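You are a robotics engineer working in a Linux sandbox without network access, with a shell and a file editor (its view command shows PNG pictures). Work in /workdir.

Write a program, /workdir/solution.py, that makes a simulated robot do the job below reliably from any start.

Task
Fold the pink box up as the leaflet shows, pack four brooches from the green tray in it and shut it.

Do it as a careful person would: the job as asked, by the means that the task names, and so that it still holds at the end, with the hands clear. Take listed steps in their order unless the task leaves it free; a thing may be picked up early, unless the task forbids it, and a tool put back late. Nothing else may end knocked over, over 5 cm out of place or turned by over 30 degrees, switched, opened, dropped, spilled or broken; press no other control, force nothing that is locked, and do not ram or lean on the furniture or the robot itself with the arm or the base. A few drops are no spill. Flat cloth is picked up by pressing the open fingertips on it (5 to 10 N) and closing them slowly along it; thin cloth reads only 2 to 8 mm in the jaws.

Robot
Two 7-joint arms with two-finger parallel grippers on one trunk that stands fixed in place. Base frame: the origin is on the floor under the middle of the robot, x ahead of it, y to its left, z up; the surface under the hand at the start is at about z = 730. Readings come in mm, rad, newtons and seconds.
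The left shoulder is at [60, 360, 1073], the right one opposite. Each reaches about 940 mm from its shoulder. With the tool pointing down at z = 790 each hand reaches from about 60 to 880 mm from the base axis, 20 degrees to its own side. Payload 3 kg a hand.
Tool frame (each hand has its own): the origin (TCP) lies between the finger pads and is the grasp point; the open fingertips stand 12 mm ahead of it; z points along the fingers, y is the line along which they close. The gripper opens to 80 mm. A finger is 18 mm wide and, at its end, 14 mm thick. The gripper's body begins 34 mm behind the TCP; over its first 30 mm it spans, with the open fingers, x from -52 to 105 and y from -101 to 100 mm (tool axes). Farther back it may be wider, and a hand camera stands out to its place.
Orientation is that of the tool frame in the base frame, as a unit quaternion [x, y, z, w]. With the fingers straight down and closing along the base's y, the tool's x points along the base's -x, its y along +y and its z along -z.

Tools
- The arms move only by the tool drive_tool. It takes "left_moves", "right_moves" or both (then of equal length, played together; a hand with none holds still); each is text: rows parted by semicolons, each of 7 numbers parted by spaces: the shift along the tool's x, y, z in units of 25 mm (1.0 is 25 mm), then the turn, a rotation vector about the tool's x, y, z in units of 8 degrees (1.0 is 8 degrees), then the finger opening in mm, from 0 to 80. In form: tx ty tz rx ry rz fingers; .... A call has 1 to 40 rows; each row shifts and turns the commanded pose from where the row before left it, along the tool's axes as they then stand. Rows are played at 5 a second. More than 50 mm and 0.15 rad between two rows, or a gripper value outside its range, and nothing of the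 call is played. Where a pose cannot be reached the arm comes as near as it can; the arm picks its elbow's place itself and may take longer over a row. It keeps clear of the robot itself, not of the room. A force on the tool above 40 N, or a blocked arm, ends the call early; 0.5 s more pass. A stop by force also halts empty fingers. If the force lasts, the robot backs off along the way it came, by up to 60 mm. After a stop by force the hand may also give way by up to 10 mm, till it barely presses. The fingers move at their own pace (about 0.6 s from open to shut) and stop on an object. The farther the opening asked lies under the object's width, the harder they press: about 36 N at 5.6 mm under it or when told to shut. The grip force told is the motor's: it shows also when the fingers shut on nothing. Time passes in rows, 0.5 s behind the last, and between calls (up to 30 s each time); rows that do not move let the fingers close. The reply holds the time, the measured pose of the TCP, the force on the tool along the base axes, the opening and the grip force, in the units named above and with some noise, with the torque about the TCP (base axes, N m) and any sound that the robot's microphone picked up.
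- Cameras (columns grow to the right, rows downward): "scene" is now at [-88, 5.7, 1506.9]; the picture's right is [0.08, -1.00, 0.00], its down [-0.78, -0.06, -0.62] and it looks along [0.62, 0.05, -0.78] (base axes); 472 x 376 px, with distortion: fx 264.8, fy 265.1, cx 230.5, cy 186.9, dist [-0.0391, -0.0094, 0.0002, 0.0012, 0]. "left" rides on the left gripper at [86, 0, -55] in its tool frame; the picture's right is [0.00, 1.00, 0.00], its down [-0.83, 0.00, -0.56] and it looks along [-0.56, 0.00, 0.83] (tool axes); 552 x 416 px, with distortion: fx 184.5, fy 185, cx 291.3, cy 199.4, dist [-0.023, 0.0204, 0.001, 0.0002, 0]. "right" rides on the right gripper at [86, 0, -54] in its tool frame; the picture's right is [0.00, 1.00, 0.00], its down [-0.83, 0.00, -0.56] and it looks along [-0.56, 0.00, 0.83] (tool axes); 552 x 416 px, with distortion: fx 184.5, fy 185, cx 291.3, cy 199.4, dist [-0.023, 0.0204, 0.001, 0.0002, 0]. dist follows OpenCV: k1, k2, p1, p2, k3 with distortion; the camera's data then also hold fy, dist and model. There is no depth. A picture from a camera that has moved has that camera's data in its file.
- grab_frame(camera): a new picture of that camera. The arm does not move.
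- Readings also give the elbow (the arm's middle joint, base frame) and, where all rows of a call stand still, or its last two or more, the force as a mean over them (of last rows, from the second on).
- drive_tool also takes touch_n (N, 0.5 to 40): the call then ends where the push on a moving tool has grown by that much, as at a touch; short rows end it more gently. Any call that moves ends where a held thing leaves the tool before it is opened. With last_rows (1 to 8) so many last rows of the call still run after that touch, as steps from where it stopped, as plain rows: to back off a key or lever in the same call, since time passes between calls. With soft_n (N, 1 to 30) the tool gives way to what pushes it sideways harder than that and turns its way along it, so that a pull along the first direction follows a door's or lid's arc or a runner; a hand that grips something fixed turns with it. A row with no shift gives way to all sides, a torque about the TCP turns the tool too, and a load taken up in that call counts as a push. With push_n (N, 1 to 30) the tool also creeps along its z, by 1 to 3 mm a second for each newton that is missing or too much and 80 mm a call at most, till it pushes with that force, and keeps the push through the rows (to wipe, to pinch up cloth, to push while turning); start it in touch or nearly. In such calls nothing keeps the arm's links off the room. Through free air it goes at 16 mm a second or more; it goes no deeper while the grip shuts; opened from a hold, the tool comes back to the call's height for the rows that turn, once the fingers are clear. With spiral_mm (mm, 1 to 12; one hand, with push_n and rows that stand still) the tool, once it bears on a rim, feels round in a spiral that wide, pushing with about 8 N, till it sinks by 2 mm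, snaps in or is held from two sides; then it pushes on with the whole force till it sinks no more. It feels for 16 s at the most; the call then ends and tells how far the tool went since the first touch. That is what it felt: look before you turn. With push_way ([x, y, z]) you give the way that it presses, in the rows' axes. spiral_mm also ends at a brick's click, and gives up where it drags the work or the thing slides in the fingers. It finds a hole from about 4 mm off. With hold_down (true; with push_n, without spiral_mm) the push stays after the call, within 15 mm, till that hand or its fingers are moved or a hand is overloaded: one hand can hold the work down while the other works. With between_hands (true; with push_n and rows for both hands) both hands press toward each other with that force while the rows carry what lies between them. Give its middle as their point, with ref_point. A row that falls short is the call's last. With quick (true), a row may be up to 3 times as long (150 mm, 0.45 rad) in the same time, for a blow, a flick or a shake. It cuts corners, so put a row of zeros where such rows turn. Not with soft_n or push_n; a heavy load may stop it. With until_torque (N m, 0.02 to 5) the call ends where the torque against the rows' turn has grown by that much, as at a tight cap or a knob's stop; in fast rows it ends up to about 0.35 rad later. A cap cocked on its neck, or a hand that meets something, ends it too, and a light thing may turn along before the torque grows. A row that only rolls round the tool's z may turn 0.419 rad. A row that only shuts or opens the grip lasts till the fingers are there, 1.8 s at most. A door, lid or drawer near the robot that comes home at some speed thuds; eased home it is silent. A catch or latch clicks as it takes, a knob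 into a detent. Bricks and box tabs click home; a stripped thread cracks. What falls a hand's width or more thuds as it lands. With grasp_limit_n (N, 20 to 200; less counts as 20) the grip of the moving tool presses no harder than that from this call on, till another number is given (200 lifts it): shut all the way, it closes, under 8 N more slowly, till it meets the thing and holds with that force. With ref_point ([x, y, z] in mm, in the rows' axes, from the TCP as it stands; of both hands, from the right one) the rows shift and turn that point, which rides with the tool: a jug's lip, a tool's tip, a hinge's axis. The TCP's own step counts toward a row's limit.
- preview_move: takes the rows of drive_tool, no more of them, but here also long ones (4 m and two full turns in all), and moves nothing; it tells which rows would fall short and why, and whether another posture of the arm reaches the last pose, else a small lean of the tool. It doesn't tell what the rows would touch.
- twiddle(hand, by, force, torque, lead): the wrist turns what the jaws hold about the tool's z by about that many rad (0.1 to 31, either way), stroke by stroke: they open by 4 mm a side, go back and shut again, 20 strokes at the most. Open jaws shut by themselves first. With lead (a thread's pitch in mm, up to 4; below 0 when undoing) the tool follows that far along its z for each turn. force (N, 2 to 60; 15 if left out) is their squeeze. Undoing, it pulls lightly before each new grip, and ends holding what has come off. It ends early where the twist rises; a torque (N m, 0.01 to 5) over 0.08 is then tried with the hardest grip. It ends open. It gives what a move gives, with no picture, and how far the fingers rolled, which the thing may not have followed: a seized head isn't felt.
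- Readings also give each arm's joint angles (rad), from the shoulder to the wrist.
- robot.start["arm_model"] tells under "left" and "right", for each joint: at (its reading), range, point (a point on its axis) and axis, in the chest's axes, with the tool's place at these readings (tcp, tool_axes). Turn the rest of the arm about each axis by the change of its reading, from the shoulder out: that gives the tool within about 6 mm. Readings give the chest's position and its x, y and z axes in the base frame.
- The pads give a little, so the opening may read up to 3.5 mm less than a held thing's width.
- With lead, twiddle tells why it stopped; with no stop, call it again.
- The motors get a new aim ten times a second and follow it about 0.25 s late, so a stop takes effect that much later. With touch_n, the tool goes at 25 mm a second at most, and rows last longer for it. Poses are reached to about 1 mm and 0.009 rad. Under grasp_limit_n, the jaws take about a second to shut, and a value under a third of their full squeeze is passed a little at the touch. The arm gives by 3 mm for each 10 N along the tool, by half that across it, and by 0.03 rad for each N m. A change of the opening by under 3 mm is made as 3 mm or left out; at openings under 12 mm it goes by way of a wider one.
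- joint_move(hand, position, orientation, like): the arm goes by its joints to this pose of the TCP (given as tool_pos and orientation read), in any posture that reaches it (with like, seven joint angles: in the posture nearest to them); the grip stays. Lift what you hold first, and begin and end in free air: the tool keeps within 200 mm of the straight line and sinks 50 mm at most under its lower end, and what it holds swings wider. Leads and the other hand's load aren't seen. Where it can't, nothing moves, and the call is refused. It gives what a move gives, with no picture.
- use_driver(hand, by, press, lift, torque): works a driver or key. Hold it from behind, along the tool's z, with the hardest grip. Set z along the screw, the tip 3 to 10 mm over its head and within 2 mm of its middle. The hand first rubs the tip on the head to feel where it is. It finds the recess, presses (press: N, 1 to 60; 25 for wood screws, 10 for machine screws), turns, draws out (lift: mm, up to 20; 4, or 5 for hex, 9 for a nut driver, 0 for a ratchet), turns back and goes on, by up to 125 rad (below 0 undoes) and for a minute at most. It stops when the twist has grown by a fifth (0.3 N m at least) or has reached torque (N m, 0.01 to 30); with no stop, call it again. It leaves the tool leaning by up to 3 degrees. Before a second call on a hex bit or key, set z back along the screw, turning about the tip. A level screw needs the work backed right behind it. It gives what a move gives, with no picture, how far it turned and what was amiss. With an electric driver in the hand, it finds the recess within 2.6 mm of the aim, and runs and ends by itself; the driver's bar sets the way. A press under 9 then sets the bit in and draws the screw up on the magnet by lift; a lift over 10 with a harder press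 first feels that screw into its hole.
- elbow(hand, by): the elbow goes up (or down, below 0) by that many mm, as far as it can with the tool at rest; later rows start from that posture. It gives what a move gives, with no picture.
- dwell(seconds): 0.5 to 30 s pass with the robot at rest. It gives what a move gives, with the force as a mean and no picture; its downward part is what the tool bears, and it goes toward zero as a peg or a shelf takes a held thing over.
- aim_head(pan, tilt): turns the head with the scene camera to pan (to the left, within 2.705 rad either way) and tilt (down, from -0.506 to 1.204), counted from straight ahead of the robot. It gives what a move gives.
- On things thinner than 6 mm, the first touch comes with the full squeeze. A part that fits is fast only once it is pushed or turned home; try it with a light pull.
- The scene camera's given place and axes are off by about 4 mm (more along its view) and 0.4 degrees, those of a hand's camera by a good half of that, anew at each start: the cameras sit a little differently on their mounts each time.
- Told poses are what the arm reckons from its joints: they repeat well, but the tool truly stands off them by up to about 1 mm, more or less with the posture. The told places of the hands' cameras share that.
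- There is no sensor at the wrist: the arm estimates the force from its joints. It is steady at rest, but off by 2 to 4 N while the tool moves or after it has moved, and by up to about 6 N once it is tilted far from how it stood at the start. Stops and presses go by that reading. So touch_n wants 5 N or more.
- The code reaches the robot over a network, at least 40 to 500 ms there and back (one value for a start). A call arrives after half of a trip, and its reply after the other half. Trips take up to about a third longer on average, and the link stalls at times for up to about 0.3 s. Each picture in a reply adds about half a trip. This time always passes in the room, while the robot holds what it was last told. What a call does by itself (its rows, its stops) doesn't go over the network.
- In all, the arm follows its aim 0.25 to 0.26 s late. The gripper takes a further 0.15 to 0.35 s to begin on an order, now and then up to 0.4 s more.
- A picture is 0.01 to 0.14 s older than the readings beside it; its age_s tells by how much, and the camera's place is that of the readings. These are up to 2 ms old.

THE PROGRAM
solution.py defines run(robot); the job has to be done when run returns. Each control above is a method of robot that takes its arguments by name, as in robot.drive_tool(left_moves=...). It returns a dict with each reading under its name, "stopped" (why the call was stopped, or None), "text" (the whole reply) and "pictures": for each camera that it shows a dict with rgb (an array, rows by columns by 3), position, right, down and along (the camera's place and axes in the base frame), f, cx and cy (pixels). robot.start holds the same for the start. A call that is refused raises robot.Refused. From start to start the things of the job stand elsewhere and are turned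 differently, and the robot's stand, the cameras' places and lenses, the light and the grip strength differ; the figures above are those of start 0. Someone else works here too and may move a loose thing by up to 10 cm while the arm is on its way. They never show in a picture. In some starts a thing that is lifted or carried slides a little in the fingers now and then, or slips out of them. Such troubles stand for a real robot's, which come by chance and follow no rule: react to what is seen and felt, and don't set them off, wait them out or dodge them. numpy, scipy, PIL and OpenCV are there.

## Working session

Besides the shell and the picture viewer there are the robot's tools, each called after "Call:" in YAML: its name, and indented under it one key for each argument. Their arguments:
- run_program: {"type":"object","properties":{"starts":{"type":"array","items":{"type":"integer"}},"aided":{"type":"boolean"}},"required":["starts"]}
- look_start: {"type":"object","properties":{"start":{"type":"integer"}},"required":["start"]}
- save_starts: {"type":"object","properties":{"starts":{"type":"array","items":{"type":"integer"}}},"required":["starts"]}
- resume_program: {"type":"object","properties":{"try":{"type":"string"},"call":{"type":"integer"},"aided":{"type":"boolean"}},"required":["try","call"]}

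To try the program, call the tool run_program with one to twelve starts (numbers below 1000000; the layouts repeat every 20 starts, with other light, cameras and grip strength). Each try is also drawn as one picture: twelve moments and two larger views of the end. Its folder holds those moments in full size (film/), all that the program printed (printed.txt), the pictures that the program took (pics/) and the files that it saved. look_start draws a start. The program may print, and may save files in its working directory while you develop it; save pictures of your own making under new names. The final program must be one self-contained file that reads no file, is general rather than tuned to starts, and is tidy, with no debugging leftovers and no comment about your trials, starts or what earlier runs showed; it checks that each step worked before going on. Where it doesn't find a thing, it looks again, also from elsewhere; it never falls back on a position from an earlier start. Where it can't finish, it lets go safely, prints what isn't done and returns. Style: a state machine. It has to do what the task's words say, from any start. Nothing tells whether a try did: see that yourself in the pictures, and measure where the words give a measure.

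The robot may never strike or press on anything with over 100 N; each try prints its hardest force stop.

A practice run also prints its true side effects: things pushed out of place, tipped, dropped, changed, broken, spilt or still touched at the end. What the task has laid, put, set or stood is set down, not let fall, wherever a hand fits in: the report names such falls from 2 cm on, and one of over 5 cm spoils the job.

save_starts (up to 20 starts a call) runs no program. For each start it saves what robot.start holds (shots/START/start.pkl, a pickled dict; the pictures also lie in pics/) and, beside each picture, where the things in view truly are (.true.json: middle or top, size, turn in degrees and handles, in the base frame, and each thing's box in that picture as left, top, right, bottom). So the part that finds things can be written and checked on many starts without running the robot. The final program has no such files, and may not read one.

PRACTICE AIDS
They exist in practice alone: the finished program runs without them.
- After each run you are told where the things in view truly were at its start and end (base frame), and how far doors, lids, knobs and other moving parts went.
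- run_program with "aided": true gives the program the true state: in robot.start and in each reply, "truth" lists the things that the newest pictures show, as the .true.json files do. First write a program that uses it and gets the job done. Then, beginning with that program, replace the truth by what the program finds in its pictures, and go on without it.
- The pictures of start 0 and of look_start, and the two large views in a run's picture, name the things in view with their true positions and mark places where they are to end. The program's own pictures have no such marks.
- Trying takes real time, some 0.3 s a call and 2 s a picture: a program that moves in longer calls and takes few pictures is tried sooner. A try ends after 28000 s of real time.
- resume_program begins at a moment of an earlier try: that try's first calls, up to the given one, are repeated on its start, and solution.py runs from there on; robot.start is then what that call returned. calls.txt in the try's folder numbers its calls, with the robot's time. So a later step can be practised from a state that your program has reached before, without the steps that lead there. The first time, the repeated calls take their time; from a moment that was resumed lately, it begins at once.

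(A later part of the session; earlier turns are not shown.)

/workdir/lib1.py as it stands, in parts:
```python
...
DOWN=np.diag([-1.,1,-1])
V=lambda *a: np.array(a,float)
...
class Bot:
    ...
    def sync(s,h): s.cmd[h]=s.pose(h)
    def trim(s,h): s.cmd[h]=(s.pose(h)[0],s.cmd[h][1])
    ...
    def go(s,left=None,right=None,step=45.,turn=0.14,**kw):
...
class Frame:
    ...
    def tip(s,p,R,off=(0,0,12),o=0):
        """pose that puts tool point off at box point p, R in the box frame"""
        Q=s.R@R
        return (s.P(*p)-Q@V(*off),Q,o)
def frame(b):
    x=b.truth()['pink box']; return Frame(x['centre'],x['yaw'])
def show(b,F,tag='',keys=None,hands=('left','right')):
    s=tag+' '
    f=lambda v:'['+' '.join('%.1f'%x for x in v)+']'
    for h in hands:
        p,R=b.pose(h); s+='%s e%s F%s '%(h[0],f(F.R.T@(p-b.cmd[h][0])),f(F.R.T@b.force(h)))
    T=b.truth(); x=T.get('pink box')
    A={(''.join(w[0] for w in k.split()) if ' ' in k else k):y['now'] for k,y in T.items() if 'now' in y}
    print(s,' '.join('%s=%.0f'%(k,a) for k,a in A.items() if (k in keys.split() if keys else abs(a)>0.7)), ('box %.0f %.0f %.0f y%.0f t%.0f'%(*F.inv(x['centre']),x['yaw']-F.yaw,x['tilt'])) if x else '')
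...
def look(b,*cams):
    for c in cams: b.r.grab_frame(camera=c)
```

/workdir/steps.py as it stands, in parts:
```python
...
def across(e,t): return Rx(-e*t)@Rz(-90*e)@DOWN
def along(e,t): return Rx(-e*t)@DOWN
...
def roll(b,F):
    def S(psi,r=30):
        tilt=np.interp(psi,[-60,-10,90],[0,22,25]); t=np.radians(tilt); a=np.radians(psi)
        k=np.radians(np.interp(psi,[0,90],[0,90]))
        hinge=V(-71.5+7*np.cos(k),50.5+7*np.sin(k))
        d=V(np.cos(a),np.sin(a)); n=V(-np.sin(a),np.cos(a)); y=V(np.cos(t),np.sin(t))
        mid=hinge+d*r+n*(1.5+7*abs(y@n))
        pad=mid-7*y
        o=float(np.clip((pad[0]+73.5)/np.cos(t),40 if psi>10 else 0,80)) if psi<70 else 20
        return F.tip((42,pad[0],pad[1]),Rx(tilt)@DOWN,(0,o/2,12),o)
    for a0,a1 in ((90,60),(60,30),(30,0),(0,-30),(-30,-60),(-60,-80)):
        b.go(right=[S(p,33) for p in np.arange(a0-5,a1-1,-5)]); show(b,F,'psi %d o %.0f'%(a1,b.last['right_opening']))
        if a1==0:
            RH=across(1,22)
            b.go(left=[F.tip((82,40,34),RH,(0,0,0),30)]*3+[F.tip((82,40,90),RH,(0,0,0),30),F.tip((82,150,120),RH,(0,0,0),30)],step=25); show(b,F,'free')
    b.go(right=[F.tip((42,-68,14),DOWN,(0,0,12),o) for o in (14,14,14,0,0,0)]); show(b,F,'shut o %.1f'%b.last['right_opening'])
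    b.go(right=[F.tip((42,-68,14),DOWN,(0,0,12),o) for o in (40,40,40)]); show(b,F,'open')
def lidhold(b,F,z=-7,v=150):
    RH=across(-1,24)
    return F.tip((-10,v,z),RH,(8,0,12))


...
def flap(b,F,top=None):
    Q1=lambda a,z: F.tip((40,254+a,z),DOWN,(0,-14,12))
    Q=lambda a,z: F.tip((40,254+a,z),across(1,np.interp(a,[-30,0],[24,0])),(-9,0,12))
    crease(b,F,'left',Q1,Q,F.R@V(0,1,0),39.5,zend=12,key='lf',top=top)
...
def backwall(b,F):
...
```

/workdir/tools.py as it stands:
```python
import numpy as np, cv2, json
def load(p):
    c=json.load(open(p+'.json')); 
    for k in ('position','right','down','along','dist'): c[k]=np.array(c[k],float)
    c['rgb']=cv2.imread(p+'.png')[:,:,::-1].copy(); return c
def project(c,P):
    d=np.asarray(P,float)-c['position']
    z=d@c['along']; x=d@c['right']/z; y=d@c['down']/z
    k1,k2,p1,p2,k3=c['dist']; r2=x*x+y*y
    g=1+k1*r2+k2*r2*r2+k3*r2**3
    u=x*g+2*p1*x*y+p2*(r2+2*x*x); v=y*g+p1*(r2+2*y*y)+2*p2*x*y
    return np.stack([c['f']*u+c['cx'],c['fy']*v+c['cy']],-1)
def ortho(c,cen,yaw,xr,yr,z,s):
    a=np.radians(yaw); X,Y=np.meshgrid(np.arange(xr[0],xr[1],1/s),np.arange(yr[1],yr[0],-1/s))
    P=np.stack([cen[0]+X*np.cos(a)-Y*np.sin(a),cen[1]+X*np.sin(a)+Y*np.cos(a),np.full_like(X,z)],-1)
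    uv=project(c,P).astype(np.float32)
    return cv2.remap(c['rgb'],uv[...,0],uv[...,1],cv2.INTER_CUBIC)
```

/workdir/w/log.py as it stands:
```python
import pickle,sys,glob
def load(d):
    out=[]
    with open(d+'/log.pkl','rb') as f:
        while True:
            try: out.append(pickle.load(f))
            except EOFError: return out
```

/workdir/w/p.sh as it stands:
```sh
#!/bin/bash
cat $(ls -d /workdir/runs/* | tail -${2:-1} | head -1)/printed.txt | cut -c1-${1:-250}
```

```bash
cd /workdir; python3 - <<'E'
import sys; sys.path.insert(0,'w')
from log import load
import numpy as np
L=load('runs/038_start17')
for i,(r,c) in enumerate(L[44:56]): print(i+82+44,r['t'],np.round(r['left_tool_pos']),np.round(r['right_tool_pos']),r['right_contact_force'],[x['now'] for x in r['truth'] if 'wing' in x['name']])
E
cat >> steps.py <<'E'
def e2(a): return V(np.cos(np.radians(a)),np.sin(np.radians(a)))
def lidA(F,tb,a,s,t,o=60,lift=0):
    """left hand, jaws along v: the leading finger's tip on the lid, s from its hinge"""
    p=V(71.5,1.5)+49*e2(tb)+s*e2(a)+(1.5+lift+max(0,14*np.sin(np.radians(180-a-t))))*e2(a-90)
    return F.tip((0,*p),along(1,t),(0,-o/2,12),o)
def lidAB(F,tb,a,o=60,zb=40):
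    """trailing finger behind the back wall, leading finger on the lid"""
    B=V(71.5,1.5)+zb*e2(tb)+1.5*e2(tb-90); H=V(71.5,1.5)+49*e2(tb)
    depth=(H+1.5*e2(a-90)-B)@e2(a-90)
    t=180-a+np.degrees(np.arcsin(depth/o))
    return F.tip((0,*B),along(1,t),(0,o/2,12),o)
def flapP(F,tb,a,w,d=24,t=30):
    p=V(71.5,1.5)+49*e2(tb)+133.5*e2(a)+d*e2(a+w)+1.5*e2(a+w-90)
    return F.tip((0,*p),across(-1,t),(-9,0,12),0)
def shut(b,F):
    K='bw lid lf rlw llw'
    def A(r,g): return F.tip((0,*(V(71.5,1.5)+r*e2(g))),along(1,40),(0,-44,12),60)
    def hold(z,v=-68): return F.tip((0,v,z),across(-1,40),(9,0,12),0)
    b.go(left=[A(215,32),A(168,27)],right=[hold(120),hold(62)])
    b.go(right=[hold(43)],step=3); show(b,F,'hold',keys=K)
    b.go(left=[A(np.interp(g,[27,60,80],[168,162,160]),g) for g in np.arange(32,89,4)]); show(b,F,'g88',keys=K)
    b.go(left=[lidA(F,89,a,np.interp(a,[95,110,135],[108,98,58]),40) for a in range(95,136,5)],step=10); show(b,F,'a135',keys=K)
    b.go(left=[lidAB(F,88,a) for a in (140,144,148)],step=4); show(b,F,'a148',keys=K)
    b.go(right=[hold(56),hold(66,-95),F.tip((0,-90,105),across(-1,30),(-9,0,12),0)],step=10); show(b,F,'away',keys=K)
    b.go(left=[lidAB(F,88,150)],right=[flapP(F,88,150,60)],step=5); show(b,F,'near',keys=K)
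    b.go(right=[flapP(F,88,150,w) for w in range(65,106,5)],step=3); show(b,F,'in',keys=K)
    for a0 in (150,158):
        b.go(left=[lidAB(F,88,a) for a in range(a0+2,a0+9,2)],right=[flapP(F,88,a,105,d=23) for a in range(a0+2,a0+9,2)]); show(b,F,'a%d'%(a0+8),keys=K)
    b.go(right=[F.tip((0,-90,75),across(-1,30),(-9,0,12),0)],step=4); show(b,F,'off',keys=K)
    for a in (172,178,182,186):
        b.go(left=[lidAB(F,90,a)],step=2,turn=0.03); show(b,F,'a%d'%a,keys=K,hands=['left'])
    p,R=b.cmd['left']
    b.go(left=[(p+F.R@V(0,4,8),R,60)],step=3); show(b,F,'rel',keys=K,hands=[])
    b.go(left=[(p+F.R@V(0,20,70),R,60)],step=10); show(b,F,'rel',keys=K,hands=[])
    b.last=b.r.dwell(seconds=5); show(b,F,'dw',keys=K,hands=[])
E
cat > main.py <<'E'
def run(robot):
    b=Bot(robot); F=frame(b); print(F.c,F.yaw)
    b.cmd['right']=lidhold(b,F,-8)[:2]
    b.go(left=[F.tip((40,310,90),DOWN)]); flap(b,F,top=140)
    b.go(left=[F.tip((0,330,140),across(1,24))],right=[lidhold(b,F,90),F.tip((0,-20,130),across(-1,24))]); show(b,F,'end')
    b.sync('left'); b.sync('right')
    F=frame(b); backwall(b,F)
    F=frame(b); shut(b,F)
E
cat lib1.py steps.py main.py > solution.py; python3 - <<'E'
import sys; sys.path.insert(0,'/workdir/w'); import geom
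exec(open('/workdir/solution.py').read())
F=Frame((0,0),0)
for a in (140,148,166,182,186):
    p,R,o=lidAB(F,88,a); print(a,p+R@V(0,-30,12)-F.c,p+R@V(0,30,12)-F.c,np.degrees(np.arcsin(-R[1,2])),geom.low((p,R,o)),geom.gap((p,R,o),flapP(F,88,min(a,166),105)))
p,R,o=lidA(F,89,135,58,40); print(p+R@V(0,-30,12)-F.c,p+R@V(0,30,12)-F.c)
for a,w in ((150,60),(150,105),(166,105)):
    p,R,o=flapP(F,88,a,w,23); print(p+R@V(-9,0,12)-F.c,p+R@V(9,0,12)-F.c)
E
```

```text
126 253.9 [413. 333. 745.] [532. 270. 748.] [2.3, -2.4, 12.8] [0.0, 87.0]
127 257.2 [430. 333. 776.] [533. 270. 747.] [4.9, -1.1, 11.3] [48.4, 87.0]
128 260.2 [413. 332. 748.] [533. 270. 747.] [3.8, -2.1, 12.1] [19.9, 87.0]
129 262.6 [438. 332. 771.] [533. 270. 747.] [4.0, -2.1, 11.8] [66.2, 87.0]
130 265.4 [487. 330. 767.] [533. 270. 747.] [4.8, -1.2, 12.1] [148.3, 87.0]
131 266.5 [492. 330. 761.] [533. 270. 747.] [4.6, -1.6, 12.1] [159.1, 87.0]
132 267.5 [493. 331. 758.] [533. 270. 747.] [4.6, -1.6, 12.2] [164.3, 87.0]
133 270.0 [452. 331. 824.] [533. 270. 747.] [4.9, -0.9, 11.4] [86.6, 87.0]
134 273.0 [582. 428. 833.] [533. 270. 747.] [4.0, -1.4, 12.3] [86.6, 87.0]
135 274.2 [581. 413. 753.] [533. 270. 747.] [2.7, -2.9, 13.0] [86.6, 87.0]
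136 275.9 [581. 412. 745.] [533. 270. 747.] [4.1, -1.6, 11.5] [86.6, 87.0]
137 277.3 [582. 432. 750.] [533. 270. 747.] [3.6, -2.7, 12.5] [86.6, 87.0]
140 [ 0.  33.7 85.5] [ 0.  74.4 41.4] 47.343063256770165 {'f+': np.float64(31.1), 'f-': np.float64(85.5), 'body': np.float64(29.2), 'cam': np.float64(88.2), 'block': np.float64(89.0)} (np.float64(59.7), 'body', 'block')
148 [ 0.  28.6 80.1] [ 0.  74.4 41.4] 40.18696837325106 {'f+': np.float64(32.4), 'f-': np.float64(80.1), 'body': np.float64(39.1), 'cam': np.float64(91.9), 'block': np.float64(92.4)} (np.float64(50.8), 'body', 'block')
166 [ 0.  19.4 65.4] [ 0.  74.4 41.4] 23.585798390422433 {'f+': np.float64(35.8), 'f-': np.float64(65.4), 'body': np.float64(60.4), 'cam': np.float64(97.5), 'block': np.float64(96.9)} (np.float64(31.1), 'body', 'block')
182 [ 0.  15.  49.9] [ 0.  74.4 41.4] 8.158889401190848 {'f+': np.float64(39.4), 'f-': np.float64(49.9), 'body': np.float64(78.7), 'cam': np.float64(98.6), 'block': np.float64(97.0)} (np.float64(1.5), 'body', 'block')
186 [ 0.  14.6 45.8] [ 0.  74.4 41.4] 4.196204204861621 {'f+': np.float64(40.4), 'f-': np.float64(45.8), 'body': np.float64(83.1), 'cam': np.float64(98.2), 'block': np.float64(96.4)} (np.float64(1.0), 'body', 'block')
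[ 0.  33.3 93.4] [ 0.  79.2 54.9]
[  0.  -63.1 107. ] [ -0.  -78.7  98. ]
[  0.  -49.8  95.4] [ -0.  -65.4  86.4]
[  0.  -57.4  59.7] [ -0.  -73.   50.7]
```

```bash
cd /workdir; sed -i 's/flapP(F,88,a,105,d=23)/flapP(F,88,a,105,d=20)/; s/b.go(right=\[F.tip((0,-90,75),across(-1,30),(-9,0,12),0)\],step=4)/b.go(right=[F.tip((0,-80,70),across(-1,30),(-9,0,12),0),F.tip((0,-140,100),across(-1,30),(-9,0,12),0)],step=8)/' steps.py; cat lib1.py steps.py main.py > solution.py; grep -n "0,-140,100" steps.py | cut -c1-80
```

```text
198:    b.go(right=[F.tip((0,-80,70),across(-1,30),(-9,0,12),0),F.tip((0,-140,10
```

Call:
resume_program:
  try: "runs/038_start17"
  call: 133
  aided: true

```text
start 17: the program ran to its end; ended at 373 s after 52 calls; force stops 0; side effects: brooch box lid is still touched; picture: runs/045_start17/film.png
truly, at the start (base frame, mm): pink box middle [526.0, 114.0, 731.0], turned -5.0 degrees; brooch middle [626.0, -287.0, 746.0], turned 38.0 degrees; pink box inside top [526.0, 115.0, 733.0], turned -5.0 degrees; brooch middle [676.0, -232.0, 746.0], turned -42.0 degrees; brooch middle [570.0, -237.0, 746.0], turned 78.0 degrees; brooch middle [620.0, -181.0, 746.0], turned -2.0 degrees; green tray middle [623.0, -234.0, 735.0], turned 138.0 degrees; pink box right side middle [631.0, 104.0, 731.0], turned to -0.0 degrees (shut 90.0, open 0.0); box leaflet middle [878.0, 152.0, 863.0], turned -95.0 degrees; pink box right back ear middle [640.0, 199.0, 731.0], turned to 0.0 degrees (shut 90.0, open 0.0); pink box right front ear middle [622.0, 7.0, 731.0], turned to -0.0 degrees (shut 90.0, open 0.0); pink box back wall middle [534.0, 210.0, 731.0], turned to -0.0 degrees (shut 90.0, open 0.0); pink box right lid wing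 middle [638.0, 294.0, 731.0], turned to 0.0 degrees (shut 90.0, open 0.0); pink box front wall middle [517.0, 18.0, 731.0], turned to -0.0 degrees (shut 90.0, open 0.0); pink box wall top middle [514.0, -10.0, 731.0], turned to -0.0 degrees (shut 90.0, open 0.0); pink box lid middle [543.0, 300.0, 731.0], turned to 0.0 degrees (shut 90.0, open 0.0)
truly, at the end (base frame, mm): pink box middle [534.0, 81.0, 731.0], turned -2.0 degrees; pink box inside top [534.0, 83.0, 733.0], turned -2.0 degrees; brooch middle [570.0, -237.0, 746.0], turned 78.0 degrees; pink box lid middle [536.0, 142.0, 833.0], turned to 56.7 degrees (shut 90.0, open 0.0); pink box wall top middle [532.0, 13.0, 781.0], turned to 86.7 degrees (shut 90.0, open 0.0); pink box front wall middle [532.0, 10.0, 756.0], turned to 89.4 degrees (shut 90.0, open 0.0); pink box lid flap middle [534.0, 90.0, 894.0], turned to 52.3 degrees (shut 90.0, open 0.0); pink box right lid wing middle [613.0, 123.0, 827.0], turned to 87.0 degrees (shut 90.0, open 0.0); pink box left lid wing middle [457.0, 127.0, 827.0], turned to 86.6 degrees (shut 90.0, open 0.0); pink box back wall middle [536.0, 164.0, 753.0], turned to 62.9 degrees (shut 90.0, open 0.0); pink box right back ear middle [590.0, 149.0, 756.0], turned to 88.3 degrees (shut 90.0, open 0.0); pink box left back ear middle [482.0, 152.0, 756.0], turned to 88.7 degrees (shut 90.0, open 0.0); pink box right side middle [616.0, 79.0, 756.0], turned to 89.5 degrees (shut 90.0, open 0.0); pink box left side middle [452.0, 84.0, 756.0], turned to 89.5 degrees (shut 90.0, open 0.0); green tray middle [623.0, -234.0, 735.0], turned 138.0 degrees; box leaflet middle [878.0, 152.0, 863.0], turned -95.0 degrees
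truly, parts that move: pink box right side turns from 90 (shut) to 0 (open) degrees: -0 at the start, -0 to 89.5 on the way, 89.5 at the end; pink box right back ear turns from 90 (shut) to 0 (open) degrees: 0 at the start, 0 to 90.1 on the way, 88.3 at the end; pink box right front ear turns from 90 (shut) to 0 (open) degrees: -0 at the start, -0 to -0 on the way, -0 at the end; pink box back wall turns from 90 (shut) to 0 (open) degrees: -0 at the start, -1.2 to 90.6 on the way, 62.9 at the end; pink box right lid wing turns from 90 (shut) to 0 (open) degrees: 0 at the start, 0 to 166.9 on the way, 87 at the end; pink box front wall turns from 90 (shut) to 0 (open) degrees: -0 at the start, -0 to 90.5 on the way, 89.4 at the end; pink box wall top turns from 90 (shut) to 0 (open) degrees: -0 at the start, -0 to 86.7 on the way, 86.7 at the end; pink box lid turns from 90 (shut) to 0 (open) degrees: 0 at the start, -0.2 to 86.5 on the way, 56.7 at the end
r e[1.1 -0.2 -0.1] F[0.1 -1.6 1.0]  lid=7 bw=72 lf=70 box 1 0 3 y0 t1
at 84 65 l e[1.3 0.5 1.7] F[-0.3 2.7 2.7] r e[1.0 -0.4 -0.1] F[-0.1 -1.9 0.9]  lid=4 bw=77 lf=70 box 1 0 3 y0 t1
at 78 60 l e[1.0 0.5 1.5] F[-0.1 2.2 0.4] r e[0.8 -0.2 -0.2] F[-0.2 -1.7 0.7]  bw=83 lid=3 lf=70 box 1 0 3 y0 t1
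at 73 58 l e[1.0 0.4 2.1] F[0.8 4.6 -0.8] r e[0.9 -0.3 -0.3] F[-0.0 -2.0 0.8]  bw=88 lid=3 lf=70 box 1 0 3 y0 t1
at 70 58 l e[1.0 0.8 2.0] F[0.9 4.3 -0.4] r e[0.9 -0.4 -0.3] F[-0.0 -2.0 0.8]  bw=90 lid=3 lf=70 box 1 0 2 y0 t1
rel l e[0.4 0.4 0.8] F[0.8 0.0 0.2] r e[0.9 -0.1 -0.2] F[0.3 -0.5 0.5]  lf=70 lid=0 bw=37 box 0 0 2 y0 t0
free l e[0.5 0.6 0.6] F[0.7 0.1 0.1] r e[0.4 -0.2 -0.3] F[1.2 -0.3 1.4]  lf=70 lid=0 bw=36 box 0 0 1 y0 t0
hold l e[0.1 -0.3 0.6] F[-0.1 0.8 0.6] r e[0.7 1.0 9.1] F[-3.8 -2.0 21.0]  lf=70 lid=0 llw=86 rlw=87 bw=36 box 0 0 1 y0 t0
g88 l e[0.6 0.4 1.8] F[-1.1 0.8 -0.1] r e[0.8 0.8 9.0] F[-3.1 -1.6 20.5]  lid=6 lf=70 llw=86 rlw=87 bw=84 box 1 0 2 y0 t0
a135 l e[0.7 0.6 2.1] F[-1.9 -0.2 2.7] r e[1.0 1.1 9.0] F[-2.7 -1.1 20.4]  lid=42 bw=90 lf=70 llw=86 rlw=87 box 1 0 1 y0 t0
a148 l e[1.2 0.6 1.9] F[-1.0 2.1 1.8] r e[1.1 1.0 9.0] F[-2.4 -0.7 20.3]  lid=54 bw=90 lf=70 rlw=87 llw=87 box 1 0 1 y0 t0
away l e[1.2 0.6 1.8] F[-0.9 1.4 1.6] r e[0.7 0.3 -0.3] F[0.6 -1.0 -0.8]  bw=90 lid=53 lf=70 rlw=87 llw=87 box 1 -2 1 y0 t0
near l e[1.6 2.1 4.0] F[-2.8 5.2 7.5] r e[0.6 -0.7 -1.2] F[1.3 -5.1 -2.2]  lf=83 bw=90 lid=50 rlw=87 llw=87 box 1 -4 1 y0 t0
in l e[1.7 1.8 3.7] F[-2.4 4.2 6.5] r e[0.7 0.4 -0.7] F[0.6 -3.0 -1.6]  lf=110 bw=90 lid=51 rlw=87 llw=87 box 1 -4 1 y0 t0
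a158 l e[1.9 0.4 2.3] F[1.6 3.0 1.5] r e[0.3 0.2 -0.6] F[-0.3 -2.9 0.2]  lf=113 bw=90 lid=62 rlw=88 llw=88 box 1 -4 1 y0 t0
a166 l e[2.0 -0.1 2.8] F[-0.6 2.8 3.8] r e[0.1 0.7 -0.1] F[-1.0 -1.8 -0.1]  lf=115 bw=90 lid=71 rlw=88 llw=88 box 1 -4 1 y0 t0
off l e[1.7 -0.0 2.2] F[-1.1 1.3 3.1] r e[-0.4 1.0 -0.5] F[0.3 -1.0 -0.2]  bw=90 lid=72 lf=70 rlw=88 llw=88 box 1 -4 1 y0 t0
a172 l e[1.6 -0.3 2.4] F[1.2 1.4 2.0]  bw=90 lid=78 lf=70 rlw=88 llw=88 box 1 -7 1 y0 t0
a178 l e[1.7 -0.1 3.5] F[-1.5 1.8 6.3]  bw=90 lid=83 lf=51 rlw=88 llw=88 box 1 -7 1 y0 t0
a182 l e[1.9 -0.0 5.3] F[1.7 1.9 9.2]  bw=90 lid=85 lf=38 rlw=88 llw=88 box 1 -7 1 y0 t0
a186 l e[2.2 -0.2 8.1] F[-3.2 7.4 14.9]  bw=91 lid=86 lf=26 rlw=88 llw=88 box 1 -8 1 y0 t0
rel  bw=89 lid=86 lf=39 rlw=88 llw=88 box 0 -7 1 y0 t0
rel  lid=57 lf=52 rlw=87 llw=87 bw=63 box 0 -35 1 y0 t0
dw  lid=57 lf=52 rlw=87 llw=87 bw=63 box 0 -36 1 y0 t0
```

```bash
cd /workdir; w/p.sh 200 | head -14; python3 w/arm.py $(ls -d runs/* | tail -1) 25
```

```text
[538. 118. 730.] -2.0
z 1.3 [0.3 3.7 8.1]
  real 0.6
  hinge -0.8 pre 3.2
56 l e[0.4 2.2 1.6] F[1.1 9.1 2.6]  lf=51 box -2 -1 2 y0 t0
out l e[-0.6 -0.4 0.4] F[-0.3 4.7 -0.6]  lf=21 box -2 -1 2 y0 t0
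72 l e[-0.3 2.0 2.3] F[-0.7 8.6 4.7]  lf=69 box -2 -1 2 y0 t0
top l e[-0.2 0.4 0.4] F[1.7 4.9 1.7]  lf=138 box -2 -1 2 y-1 t0
rel  lf=70 box -2 -1 2 y-1 t0
end l e[-0.1 0.0 0.1] F[0.4 1.6 0.4] r e[-1.9 -0.2 2.3] F[0.3 -0.3 -0.3]  wt=86 fw=89 ls=90 lf=70 rbe=89 lbe=91 rlw=87 llw=86 box -3 -1 2 y0 t0
pinch o9.1 l e[0.3 -0.6 0.3] F[-1.4 0.2 -1.2] r e[0.1 0.1 -0.3] F[0.7 0.7 0.1]  lf=70 lid=0 bw=-0 box 0 0 2 y0 t0
tipped l e[0.3 -0.5 0.2] F[-1.0 0.4 -1.2] r e[0.7 -0.3 -0.2] F[1.0 0.8 -0.3]  lf=70 lid=-0 bw=-1 box 0 -3 19 y0 t14
under l e[0.8 -0.8 0.5] F[-0.5 0.8 0.9] r e[0.7 -0.4 -0.2] F[0.8 0.5 -0.3]  lf=70 lid=-0 bw=-1 box 0 -3 19 y0 t14
down l e[0.7 -0.5 0.4] F[-0.5 2.1 0.5] r e[1.2 -0.6 -0.1] F[1.0 -1.4 1.3]  lf=70 lid=8 bw=9 box 1 0 3 y0 t1
1 274.2 (18, 'body', 'block') [589. 412. 752.] [533. 270. 748.] 
2 275.8 (16, 'body', 'block') [588. 412. 745.] [533. 270. 748.] 
11 287.2 (22, 'body', 'block') [588. 407. 775.] [532. 269. 748.] 
```

```bash
cd /workdir; python3 - <<'E'
import sys; sys.path.insert(0,'w')
from log import load
import numpy as np
L=load('runs/045_start17')
for i,(r,c) in enumerate(L[30:36]): print(i+134+30,r['t'],np.round(r['left_tool_pos']),np.round(r['right_tool_pos']),r['right_opening'])
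s=open('steps.py').read()
i=s.index('def flapP')
s=s[:i]+'''def flapP(F,tb,a,w,d=24,t=30):
    p=V(71.5,1.5)+49*e2(tb)+133.5*e2(a)+d*e2(a+w)+1.5*e2(a+w-90)
    return F.tip((0,*p),across(-1,t),(-9,-47,12),80)
def shut(b,F):
    K='bw lid lf rlw llw'; o=80
    def A(r,g): return F.tip((0,*(V(71.5,1.5)+r*e2(g))),along(1,40),(0,-o/2-14,12),o)
    def hold(z,v=-68): return F.tip((0,v,z),across(-1,40),(9,-47,12),80)
    def C(v,z): return F.tip((0,v,z),across(-1,30),(-9,-47,12),80)
    b.go(left=[A(215,32),A(168,27)],right=[hold(120),hold(62)]); b.trim('left'); b.trim('right')
    b.go(right=[hold(45)],step=3); show(b,F,'hold',keys=K)
    b.go(left=[A(np.interp(g,[27,60,80],[168,162,160]),g) for g in np.arange(32,89,4)]); show(b,F,'g88',keys=K)
    b.go(left=[lidA(F,89,a,np.interp(a,[95,110,135],[108,98,78]),40,o) for a in range(95,136,5)],step=10); show(b,F,'a135',keys=K)
    b.go(left=[lidAB(F,89,a,o) for a in (140,144,148,150)],step=4); show(b,F,'a150',keys=K)
    b.go(right=[hold(56),hold(66,-95),C(-95,100)],step=10); show(b,F,'away',keys=K)
    b.go(left=[lidAB(F,89,154,o)],right=[flapP(F,89,152,60)],step=5); show(b,F,'near',keys=K)
    b.go(right=[flapP(F,89,152,w) for w in range(65,101,5)],step=3); show(b,F,'in',keys=K)
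    for a0 in (152,160):
        b.go(left=[lidAB(F,89,a+2,o) for a in range(a0+2,a0+9,2)],right=[flapP(F,89,a,100,d=np.interp(a,[152,168],[24,15])) for a in range(a0+2,a0+9,2)]); show(b,F,'a%d'%(a0+8),keys=K)
    look(b,'right')
    b.go(right=[C(-80,70),C(-140,100)],step=8); show(b,F,'off',keys=K)
    for a in (174,178,182,186):
        b.go(left=[lidAB(F,90,a,o)],step=2,turn=0.03); show(b,F,'a%d'%a,keys=K,hands=['left'])
    p,R=b.cmd['left']
    b.go(left=[(p+F.R@V(0,4,8),R,o)],step=3); show(b,F,'rel',keys=K,hands=[])
    b.go(left=[(p+F.R@V(0,20,70),R,o)],step=10); show(b,F,'rel',keys=K,hands=[])
    b.last=b.r.dwell(seconds=5); show(b,F,'dw',keys=K,hands=[])
'''
open('steps.py','w').write(s)
E
cat > main.py <<'E'
def run(robot):
    b=Bot(robot); F=frame(b); print(F.c,F.yaw)
    shut(b,F)
E
cat lib1.py steps.py main.py > solution.py; python3 - <<'E'
import sys; sys.path.insert(0,'/workdir/w'); import geom
exec(open('/workdir/solution.py').read())
F=Frame((0,0),0)
for a in (140,150,160,168):
    p,R,o=lidAB(F,89,a+2,80); q=flapP(F,89,a,100,np.interp(a,[152,168],[24,15])); print(a,p+R@V(0,-40,12)-F.c,np.degrees(np.arcsin(-R[1,2])),geom.low((p,R,o))['body'],geom.gap((p,R,o),q),q[0]+q[1]@V(-9,-47,12)-F.c)
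E
```

```text
164 325.7 [639. 201. 796.] [534.  49. 764.] 9.1
165 326.5 [639. 198. 796.] [534.  49. 764.] 9.1
166 329.6 [644. 358. 867.] [534.  49. 764.] 9.1
167 331.8 [644. 358. 866.] [533.  49. 824.] 30.4
168 335.5 [544. 379. 789.] [533.  48. 806.] 0.0
169 337.4 [544. 379. 789.] [533.  49. 797.] 0.0
140 [ 0.  15.7 96.6] 43.58443102806654 41.7 (np.float64(46.8), 'body', 'block') [  0.  -43.2 116.3]
150 [ 0.   7.6 86.6] 34.34275053442215 52.4 (np.float64(35.5), 'body', 'block') [  0.  -52.9  95.2]
160 [ 0.   1.2 75.2] 24.941294672491708 62.9 (np.float64(23.1), 'body', 'block') [  0.  -58.   77.2]
168 [ 0.  -2.7 65.2] 17.292328054726543 71.1 (np.float64(14.7), 'body', 'block') [  0.  -60.3  63.3]
```

```bash
cd /workdir; sed -i 's/return F.tip((0,\*p),across(-1,t),(-9,-47,12),80)/return F.tip((-8,*p),across(-1,t),(-9,-47,12),80)/; s/def C(v,z): return F.tip((0,v,z),across(-1,30)/def C(v,z): return F.tip((-8,v,z),across(-1,30)/; s/return F.tip((0,\*B),along/return F.tip((6,*B),along/; s/return F.tip((0,\*p),along(1,t)/return F.tip((6,*p),along(1,t)/' steps.py; cat lib1.py steps.py main.py > solution.py
```

```text
(no output)
```

Call:
resume_program:
  try: "runs/045_start17"
  call: 167
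  aided: true

```text
start 17: the program ran to its end; ended at 373 s after 19 calls; force stops 1, the hardest at 45 N; side effects: brooch box lid is still touched; picture: runs/046_start17/film.png
truly, at the start (base frame, mm): pink box middle [526.0, 114.0, 731.0], turned -5.0 degrees; brooch middle [626.0, -287.0, 746.0], turned 38.0 degrees; pink box inside top [526.0, 115.0, 733.0], turned -5.0 degrees; brooch middle [676.0, -232.0, 746.0], turned -42.0 degrees; brooch middle [570.0, -237.0, 746.0], turned 78.0 degrees; brooch middle [620.0, -181.0, 746.0], turned -2.0 degrees; green tray middle [623.0, -234.0, 735.0], turned 138.0 degrees; pink box right side middle [631.0, 104.0, 731.0], turned to -0.0 degrees (shut 90.0, open 0.0); box leaflet middle [878.0, 152.0, 863.0], turned -95.0 degrees; pink box right back ear middle [640.0, 199.0, 731.0], turned to 0.0 degrees (shut 90.0, open 0.0); pink box right front ear middle [622.0, 7.0, 731.0], turned to -0.0 degrees (shut 90.0, open 0.0); pink box back wall middle [534.0, 210.0, 731.0], turned to -0.0 degrees (shut 90.0, open 0.0); pink box right lid wing middle [638.0, 294.0, 731.0], turned to 0.0 degrees (shut 90.0, open 0.0); pink box front wall middle [517.0, 18.0, 731.0], turned to -0.0 degrees (shut 90.0, open 0.0); pink box wall top middle [514.0, -10.0, 731.0], turned to -0.0 degrees (shut 90.0, open 0.0); pink box lid middle [543.0, 300.0, 731.0], turned to 0.0 degrees (shut 90.0, open 0.0)
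truly, at the end (base frame, mm): pink box middle [535.0, 105.0, 731.0], turned -3.0 degrees; pink box lid middle [536.0, 137.0, 824.0], turned to 58.9 degrees (shut 90.0, open 0.0); pink box right lid wing middle [613.0, 118.0, 813.0], turned to 87.2 degrees (shut 90.0, open 0.0); pink box back wall middle [539.0, 181.0, 756.0], turned to 78.7 degrees (shut 90.0, open 0.0); pink box left lid wing middle [458.0, 126.0, 813.0], turned to 86.9 degrees (shut 90.0, open 0.0); pink box wall top middle [531.0, 36.0, 780.0], turned to 93.6 degrees (shut 90.0, open 0.0); pink box lid flap middle [533.0, 69.0, 876.0], turned to 22.7 degrees (shut 90.0, open 0.0); pink box right back ear middle [592.0, 170.0, 756.0], turned to 88.8 degrees (shut 90.0, open 0.0); pink box left back ear middle [484.0, 176.0, 756.0], turned to 88.8 degrees (shut 90.0, open 0.0); pink box front wall middle [531.0, 33.0, 756.0], turned to 89.4 degrees (shut 90.0, open 0.0); pink box inner wall middle [531.0, 40.0, 756.0], turned to 85.6 degrees (shut 90.0, open 0.0); pink box right side middle [616.0, 100.0, 756.0], turned to 89.6 degrees (shut 90.0, open 0.0); pink box left side middle [453.0, 109.0, 756.0], turned to 89.6 degrees (shut 90.0, open 0.0); green tray middle [623.0, -234.0, 735.0], turned 138.0 degrees; box leaflet middle [878.0, 152.0, 863.0], turned -95.0 degrees
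truly, parts that move: pink box right side turns from 90 (shut) to 0 (open) degrees: -0 at the start, -0 to 89.7 on the way, 89.6 at the end; pink box right back ear turns from 90 (shut) to 0 (open) degrees: 0 at the start, 0 to 90.4 on the way, 88.8 at the end; pink box right front ear turns from 90 (shut) to 0 (open) degrees: -0 at the start, -0 to -0 on the way, -0 at the end; pink box back wall turns from 90 (shut) to 0 (open) degrees: -0 at the start, -1.2 to 90.6 on the way, 78.7 at the end; pink box right lid wing turns from 90 (shut) to 0 (open) degrees: 0 at the start, 0 to 87.8 on the way, 87.2 at the end; pink box front wall turns from 90 (shut) to 0 (open) degrees: -0 at the start, -0 to 90.5 on the way, 89.4 at the end; pink box wall top turns from 90 (shut) to 0 (open) degrees: -0 at the start, -0 to 93.6 on the way, 93.6 at the end; pink box lid turns from 90 (shut) to 0 (open) degrees: 0 at the start, -0.2 to 91.4 on the way, 58.9 at the end
[535. 117. 730.] -2.0
hold l e[-0.1 -0.1 0.2] F[0.4 0.8 1.0] r e[0.3 0.8 6.2] F[-1.7 -1.7 14.3]  lf=70 lid=0 llw=86 rlw=87 bw=36 box 0 0 1 y0 t0
g88 l e[-0.3 -0.3 -0.3] F[-0.7 2.0 -0.1] r e[0.4 0.3 6.2] F[-1.3 -1.3 13.4]  lid=6 lf=70 llw=86 rlw=87 bw=85 box 1 0 2 y0 t0
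a135 l e[1.0 -0.3 -0.7] F[0.4 1.9 2.3] r e[0.5 0.4 6.2] F[-1.5 -2.0 14.2]  lid=45 bw=90 llw=86 rlw=87 lf=70 box 1 0 1 y0 t0
a150 l e[0.7 0.5 -0.3] F[1.3 2.9 1.7] r e[0.5 0.4 6.2] F[-1.4 -1.7 13.3]  lid=59 bw=90 lf=69 llw=88 rlw=88 box 1 0 2 y0 t0
away l e[0.6 0.2 -0.6] F[0.6 2.1 0.9] r e[-0.2 -0.5 -0.3] F[-0.1 -0.2 0.0]  lid=58 bw=90 lf=66 rlw=88 llw=88 box 1 -3 1 y0 t0
near l e[0.7 -0.0 -0.7] F[1.4 1.4 2.3] r e[-0.4 -0.4 -0.2] F[0.1 -2.1 -0.6]  lid=62 bw=90 lf=68 rlw=88 llw=88 box 1 -6 1 y0 t0
in l e[0.7 0.2 -0.8] F[1.7 2.7 0.7] r e[-0.5 -1.3 -0.2] F[-0.2 -3.9 0.4]  lid=65 bw=89 lf=94 llw=88 rlw=88 box 1 0 1 y-1 t0
a160 l e[0.6 0.7 0.6] F[0.5 4.6 3.5] r e[-0.5 -0.8 -0.5] F[0.2 -2.7 1.0]  lid=72 bw=90 lf=93 llw=88 rlw=88 box 1 1 1 y-1 t0
a168 l e[1.9 2.8 9.1] F[-5.9 13.2 21.7] r e[-0.5 -2.0 -0.3] F[-0.1 -6.4 1.8]  lid=71 bw=91 lf=94 llw=88 rlw=88 box 2 0 1 y-1 t0
off l e[3.0 1.5 9.1] F[-2.1 8.7 20.9] r e[-0.3 -0.0 -0.7] F[-0.3 -2.0 -0.5]  lid=71 bw=90 rlw=88 llw=88 lf=94 box 3 -1 1 y-1 t0
a174 l e[4.1 1.4 13.7] F[-5.4 8.9 29.4]  lid=71 bw=90 rlw=88 llw=88 lf=94 box 4 -4 1 y-1 t0
SHORT left 17.9
STOPPED stopped in row 3 (left hand): the force on the tool passed its limit at 45 N (the readings are from after the 
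a178 l e[0.0 0.0 0.0] F[0.3 1.5 1.7]  lid=73 bw=90 rlw=88 llw=88 lf=71 box 4 -7 1 y-1 t0
a182 l e[2.0 1.7 5.7] F[3.1 3.2 12.6]  lid=87 bw=90 rlw=88 llw=88 lf=19 box 3 -4 1 y-1 t0
a186 l e[1.9 2.1 9.1] F[-2.9 5.9 19.2]  lid=89 bw=90 rlw=88 llw=88 lf=-3 box 3 -4 1 y-1 t0
rel  lid=91 bw=87 rlw=88 llw=88 lf=-0 box 2 -4 1 y-1 t0
rel  lid=59 rlw=87 bw=79 llw=87 lf=23 box -1 -12 1 y-1 t0
dw  lid=59 rlw=87 bw=79 llw=87 lf=23 box 0 -12 1 y-1 t0
```

```bash
cd /workdir; python3 w/arm.py $(ls -d runs/* | tail -1) 25
```

```text
12 360.6 (84, 'body', 'block') [547. 152. 807.] [475. -36. 835.] stopped in row 3 (left hand): the force on the tool passed i
```

```bash
cd /workdir; sed -i 's/for w in range(65,101,5)/for w in range(67,113,5)/; s/flapP(F,89,a,100,d=np.interp(a,\[152,168\],\[24,15\]))/flapP(F,89,a,113,d=np.interp(a,[152,168],[26,17]))/' steps.py; cat lib1.py steps.py main.py > solution.py
```

```text
(no output)
```

Call:
resume_program:
  try: "runs/045_start17"
  call: 167
  aided: true

```text
start 17: the program ran to its end; ended at 372 s after 19 calls; force stops 0; side effects: none; picture: runs/047_start17/film.png
truly, at the start (base frame, mm): pink box middle [526.0, 114.0, 731.0], turned -5.0 degrees; brooch middle [626.0, -287.0, 746.0], turned 38.0 degrees; pink box inside top [526.0, 115.0, 733.0], turned -5.0 degrees; brooch middle [676.0, -232.0, 746.0], turned -42.0 degrees; brooch middle [570.0, -237.0, 746.0], turned 78.0 degrees; brooch middle [620.0, -181.0, 746.0], turned -2.0 degrees; green tray middle [623.0, -234.0, 735.0], turned 138.0 degrees; pink box right side middle [631.0, 104.0, 731.0], turned to -0.0 degrees (shut 90.0, open 0.0); box leaflet middle [878.0, 152.0, 863.0], turned -95.0 degrees; pink box right back ear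 middle [640.0, 199.0, 731.0], turned to 0.0 degrees (shut 90.0, open 0.0); pink box right front ear middle [622.0, 7.0, 731.0], turned to -0.0 degrees (shut 90.0, open 0.0); pink box back wall middle [534.0, 210.0, 731.0], turned to -0.0 degrees (shut 90.0, open 0.0); pink box right lid wing middle [638.0, 294.0, 731.0], turned to 0.0 degrees (shut 90.0, open 0.0); pink box front wall middle [517.0, 18.0, 731.0], turned to -0.0 degrees (shut 90.0, open 0.0); pink box wall top middle [514.0, -10.0, 731.0], turned to -0.0 degrees (shut 90.0, open 0.0); pink box lid middle [543.0, 300.0, 731.0], turned to 0.0 degrees (shut 90.0, open 0.0)
truly, at the end (base frame, mm): pink box middle [536.0, 116.0, 731.0], turned -3.0 degrees; brooch middle [626.0, -287.0, 746.0], turned 38.0 degrees; brooch middle [676.0, -232.0, 746.0], turned -42.0 degrees; brooch middle [570.0, -237.0, 746.0], turned 78.0 degrees; brooch middle [620.0, -181.0, 746.0], turned -2.0 degrees; pink box lid middle [536.0, 122.0, 777.0], turned to 93.9 degrees (shut 90.0, open 0.0); pink box back wall middle [539.0, 188.0, 756.0], turned to 89.0 degrees (shut 90.0, open 0.0); pink box right back ear middle [593.0, 181.0, 756.0], turned to 89.5 degrees (shut 90.0, open 0.0); pink box wall top middle [532.0, 47.0, 781.0], turned to 84.7 degrees (shut 90.0, open 0.0); pink box front wall middle [532.0, 44.0, 756.0], turned to 89.4 degrees (shut 90.0, open 0.0); pink box inner wall middle [532.0, 51.0, 757.0], turned to 94.4 degrees (shut 90.0, open 0.0); pink box right lid wing middle [613.0, 116.0, 759.0], turned to 87.9 degrees (shut 90.0, open 0.0); pink box lid flap middle [532.0, 55.0, 754.0], turned to 86.1 degrees (shut 90.0, open 0.0); pink box right side middle [617.0, 112.0, 756.0], turned to 89.6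 degrees (shut 90.0, open 0.0); pink box left side middle [454.0, 120.0, 756.0], turned to 89.6 degrees (shut 90.0, open 0.0); green tray middle [623.0, -234.0, 735.0], turned 138.0 degrees
truly, parts that move: pink box right side turns from 90 (shut) to 0 (open) degrees: -0 at the start, -0 to 89.6 on the way, 89.6 at the end; pink box right back ear turns from 90 (shut) to 0 (open) degrees: 0 at the start, 0 to 90.7 on the way, 89.5 at the end; pink box right front ear turns from 90 (shut) to 0 (open) degrees: -0 at the start, -0 to -0 on the way, -0 at the end; pink box back wall turns from 90 (shut) to 0 (open) degrees: -0 at the start, -0 to 90.5 on the way, 89 at the end; pink box right lid wing turns from 90 (shut) to 0 (open) degrees: 0 at the start, 0 to 87.9 on the way, 87.9 at the end; pink box front wall turns from 90 (shut) to 0 (open) degrees: -0 at the start, -0 to 90 on the way, 89.4 at the end; pink box wall top turns from 90 (shut) to 0 (open) degrees: -0 at the start, -0 to 84.7 on the way, 84.7 at the end; pink box lid turns from 90 (shut) to 0 (open) degrees: 0 at the start, 0 to 93.9 on the way, 93.9 at the end
[535. 117. 730.] -2.0
hold l e[-0.3 0.2 0.2] F[-0.7 0.7 0.5] r e[0.7 0.5 6.2] F[-1.5 -1.6 14.3]  lf=70 lid=0 llw=86 rlw=87 box 0 0 1 y0 t0
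g88 l e[-0.2 -0.6 -0.1] F[-1.6 2.3 0.0] r e[0.7 0.5 6.1] F[-1.1 -1.2 13.5]  lid=6 lf=70 llw=86 rlw=87 bw=85 box 1 0 2 y0 t0
a135 l e[0.1 -0.2 0.0] F[-0.6 2.1 2.3] r e[0.9 0.4 6.1] F[-1.3 -1.5 15.0]  lid=44 bw=90 llw=86 rlw=87 box 1 0 1 y0 t0
a150 l e[0.4 0.2 0.0] F[1.3 3.1 1.4] r e[0.9 0.3 6.1] F[-1.0 -1.7 14.5]  lid=59 bw=90 lf=69 llw=88 box 1 0 2 y0 t0
away l e[0.1 -0.3 -0.5] F[1.1 2.1 0.3] r e[0.3 -0.1 0.1] F[-0.2 -0.4 -0.1]  lid=59 bw=90 lf=65 rlw=88 llw=88 box 1 -2 1 y0 t0
near l e[0.3 -0.2 -0.2] F[1.7 1.6 2.2] r e[0.2 -0.2 -0.3] F[-0.2 -1.9 -0.9]  lid=62 bw=90 lf=66 rlw=88 llw=88 box 0 -4 1 y0 t0
in l e[0.3 0.3 -0.2] F[1.6 3.6 2.4] r e[-0.1 -0.4 -0.1] F[0.3 -4.6 -0.3]  lid=65 bw=89 lf=110 llw=88 rlw=88 box 0 0 1 y-1 t0
a160 l e[0.3 0.1 0.4] F[0.3 4.6 2.0] r e[-0.1 -1.0 0.1] F[0.5 -3.7 0.4]  lid=72 bw=90 lf=110 llw=88 box 1 1 1 y-1 t0
a168 l e[0.4 0.2 0.3] F[-0.4 5.0 4.0] r e[0.1 -0.9 0.0] F[-0.3 -3.7 0.0]  lid=80 bw=90 lf=107 llw=88 box 1 1 1 y-1 t0
off l e[0.2 -0.9 -0.2] F[-0.7 1.6 2.4] r e[0.2 0.1 -0.8] F[0.0 -0.5 -0.1]  lid=81 bw=90 rlw=88 llw=88 lf=96 box 0 0 1 y-1 t0
a174 l e[0.1 -0.2 -0.0] F[0.6 0.9 0.4]  lid=85 bw=90 rlw=88 llw=88 lf=94 box 0 -1 1 y-1 t0
a178 l e[0.2 -0.1 -0.1] F[0.6 2.3 1.5]  lid=89 bw=89 rlw=88 llw=88 lf=90 box 0 -2 1 y-1 t0
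a182 l e[0.5 -0.1 0.1] F[1.0 2.0 -0.1]  lid=93 bw=89 rlw=88 llw=88 lf=87 box 0 -2 1 y-1 t0
a186 l e[0.6 -0.9 4.1] F[-1.0 4.2 9.5]  lid=93 bw=90 rlw=88 llw=88 lf=87 box 0 -2 1 y-1 t0
rel  lid=94 bw=89 rlw=88 llw=88 lf=86 box 1 -1 1 y-1 t0
rel  lid=94 bw=89 rlw=88 lf=86 llw=88 box 1 -1 1 y-1 t0
dw  lid=94 bw=89 rlw=88 lf=86 llw=88 box 1 -1 1 y-1 t0
```

```bash
cd /workdir; python3 w/arm.py $(ls -d runs/* | tail -1) 25
```

```text
(no output)
```

```bash
cd /workdir; cat w/lay.py | head -40; python3 - <<'E'
import json,numpy as np,glob
edge={**{k:340 for k in (0,1,4,5,6,7,9,13,16,18)},**{k:390 for k in (2,8,11,12,15,17)},**{k:445 for k in (3,10,14,19)}}
for s in range(20):
    T={}
    for f in glob.glob(f'shots/{s}/pics/*.true.json'):
        j=json.load(open(f))
        if s==0 and not T: print(type(j), list(j)[:5] if isinstance(j,dict) else '')
        items=j['things'] if isinstance(j,dict) and 'things' in j else j
        if isinstance(items,dict): items=[v for v in items.values() if isinstance(v,list)][0]
        for x in items: T[x['name']]=x
    b,l,t=T.get('pink box'),T.get('box leaflet'),T.get('green tray')
    print(s,'edge',edge[s],'box',b and (b['centre'][:2],b['yaw']),'leaf',l and (l['centre'][:2],l['yaw'],l['size']),'tray',t and (t['centre'][:2],t['yaw']))
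E
```

```text
import sys; sys.path.insert(0,'/workdir')
import json,glob,numpy as np,pickle
from tools import *
def rect(c,yaw,a,b):
    t=np.radians(yaw); R=np.array([[np.cos(t),-np.sin(t)],[np.sin(t),np.cos(t)]])
    return np.array([[a,b],[a,-b],[-a,-b],[-a,b]])@R.T+c[:2]
def truth(i):
    T={}
    for f in glob.glob('shots/%d/pics/*.true.json'%i):
        for t in json.load(open(f))['things']: T[t['name']]=t
    return T
if __name__=='__main__':
  for i in range(20):
    T=truth(i)
    b=T['pink box']; g=T.get('green tray'); l=[v for k,v in T.items() if 'leaflet' in k]
    G=rect(np.array(g['centre']),g['yaw'],85,85); k=G[:,1].argmax()
    s=''
    if l:
        l=l[0]; L=rect(np.array(l['centre']),l['yaw'],210,96.5); L=L[np.argsort(L[:,0])[:2]]; L=L[np.argsort(L[:,1])]; s='(%d %d) (%d %d)'%(*L[0],*L[1])
    c=load('shots/%d/pics/000_scene'%i)
    X,Y=np.meshgrid(np.arange(280,520,1.),np.arange(-330,-50,2.))
    uv=project(c,np.stack([X,Y,730+0*X],-1)).astype(np.float32)
    im=cv2.remap(c['rgb'],uv[...,0],uv[...,1],cv2.INTER_LINEAR).astype(float)
    w=np.median((im[...,0]-im[...,2])/(im.sum(-1)+10),0); d=np.convolve(w,[1]*4+[-1]*4,'same')[6:-6]
    e=286+d.argmax()
    print(i,'box %d %d y%d'%(*b['centre'][:2],b['yaw']),'| edge',e,'| tray %d %d corner %d %d'%(*g['centre'][:2],*G[k]),'| leaflet',s, [k for k in T if 'pink box' not in k and k not in('brooch','green tray','box leaflet')])
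  s=pickle.load(open('shots/0/start.pkl','rb')); print(s.keys()); print(s['arm_model']['right'])
<class 'dict'> ['time_s', 'things']
0 edge 340 box ([476.0, 255.0], 5.0) leaf ([824.0, 328.0], -75.0, [420.0, 193.0, 265.0]) tray ([546.0, -155.0], -52.0)
1 edge 340 box ([528.0, 312.0], -12.0) leaf ([823.0, 365.0], -89.0, [420.0, 193.0, 265.0]) tray ([631.0, -73.0], 6.0)
2 edge 390 box ([592.0, 222.0], -2.0) leaf None tray ([617.0, -170.0], -89.0)
3 edge 445 box ([651.0, 265.0], -7.0) leaf None tray ([647.0, -149.0], 161.0)
4 edge 340 box ([501.0, 179.0], -13.0) leaf ([799.0, 162.0], -95.0, [420.0, 193.0, 265.0]) tray ([476.0, -183.0], -125.0)
5 edge 340 box ([504.0, 180.0], 26.0) leaf ([789.0, 286.0], -81.0, [420.0, 193.0, 265.0]) tray ([624.0, -175.0], 151.0)
6 edge 340 box ([551.0, 183.0], 5.0) leaf None tray ([585.0, -189.0], -161.0)
7 edge 340 box ([579.0, 69.0], -2.0) leaf None tray ([537.0, -295.0], -160.0)
8 edge 390 box ([632.0, 150.0], 29.0) leaf None tray None
9 edge 340 box ([585.0, 206.0], -2.0) leaf ([815.0, 190.0], -89.0, [420.0, 193.0, 265.0]) tray ([537.0, -203.0], -140.0)
10 edge 445 box ([575.0, 221.0], -8.0) leaf None tray None
11 edge 390 box ([591.0, 211.0], -16.0) leaf ([879.0, 307.0], -88.0, [420.0, 193.0, 265.0]) tray ([579.0, -172.0], -120.0)
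12 edge 390 box ([600.0, 212.0], 18.0) leaf None tray ([572.0, -168.0], -97.0)
13 edge 340 box ([552.0, 282.0], 9.0) leaf None tray ([606.0, -44.0], -57.0)
14 edge 445 box ([668.0, 213.0], 11.0) leaf None tray ([589.0, -213.0], -121.0)
15 edge 390 box ([595.0, 214.0], -11.0) leaf None tray ([575.0, -134.0], 32.0)
16 edge 340 box ([560.0, 203.0], 2.0) leaf None tray ([514.0, -74.0], 5.0)
17 edge 390 box ([526.0, 114.0], -5.0) leaf ([878.0, 152.0], -95.0, [420.0, 193.0, 265.0]) tray ([623.0, -234.0], 138.0)
18 edge 340 box ([573.0, 254.0], -9.0) leaf ([817.0, 264.0], -93.0, [420.0, 193.0, 265.0]) tray ([532.0, -145.0], 75.0)
19 edge 445 box ([643.0, 283.0], 8.0) leaf None tray None
```

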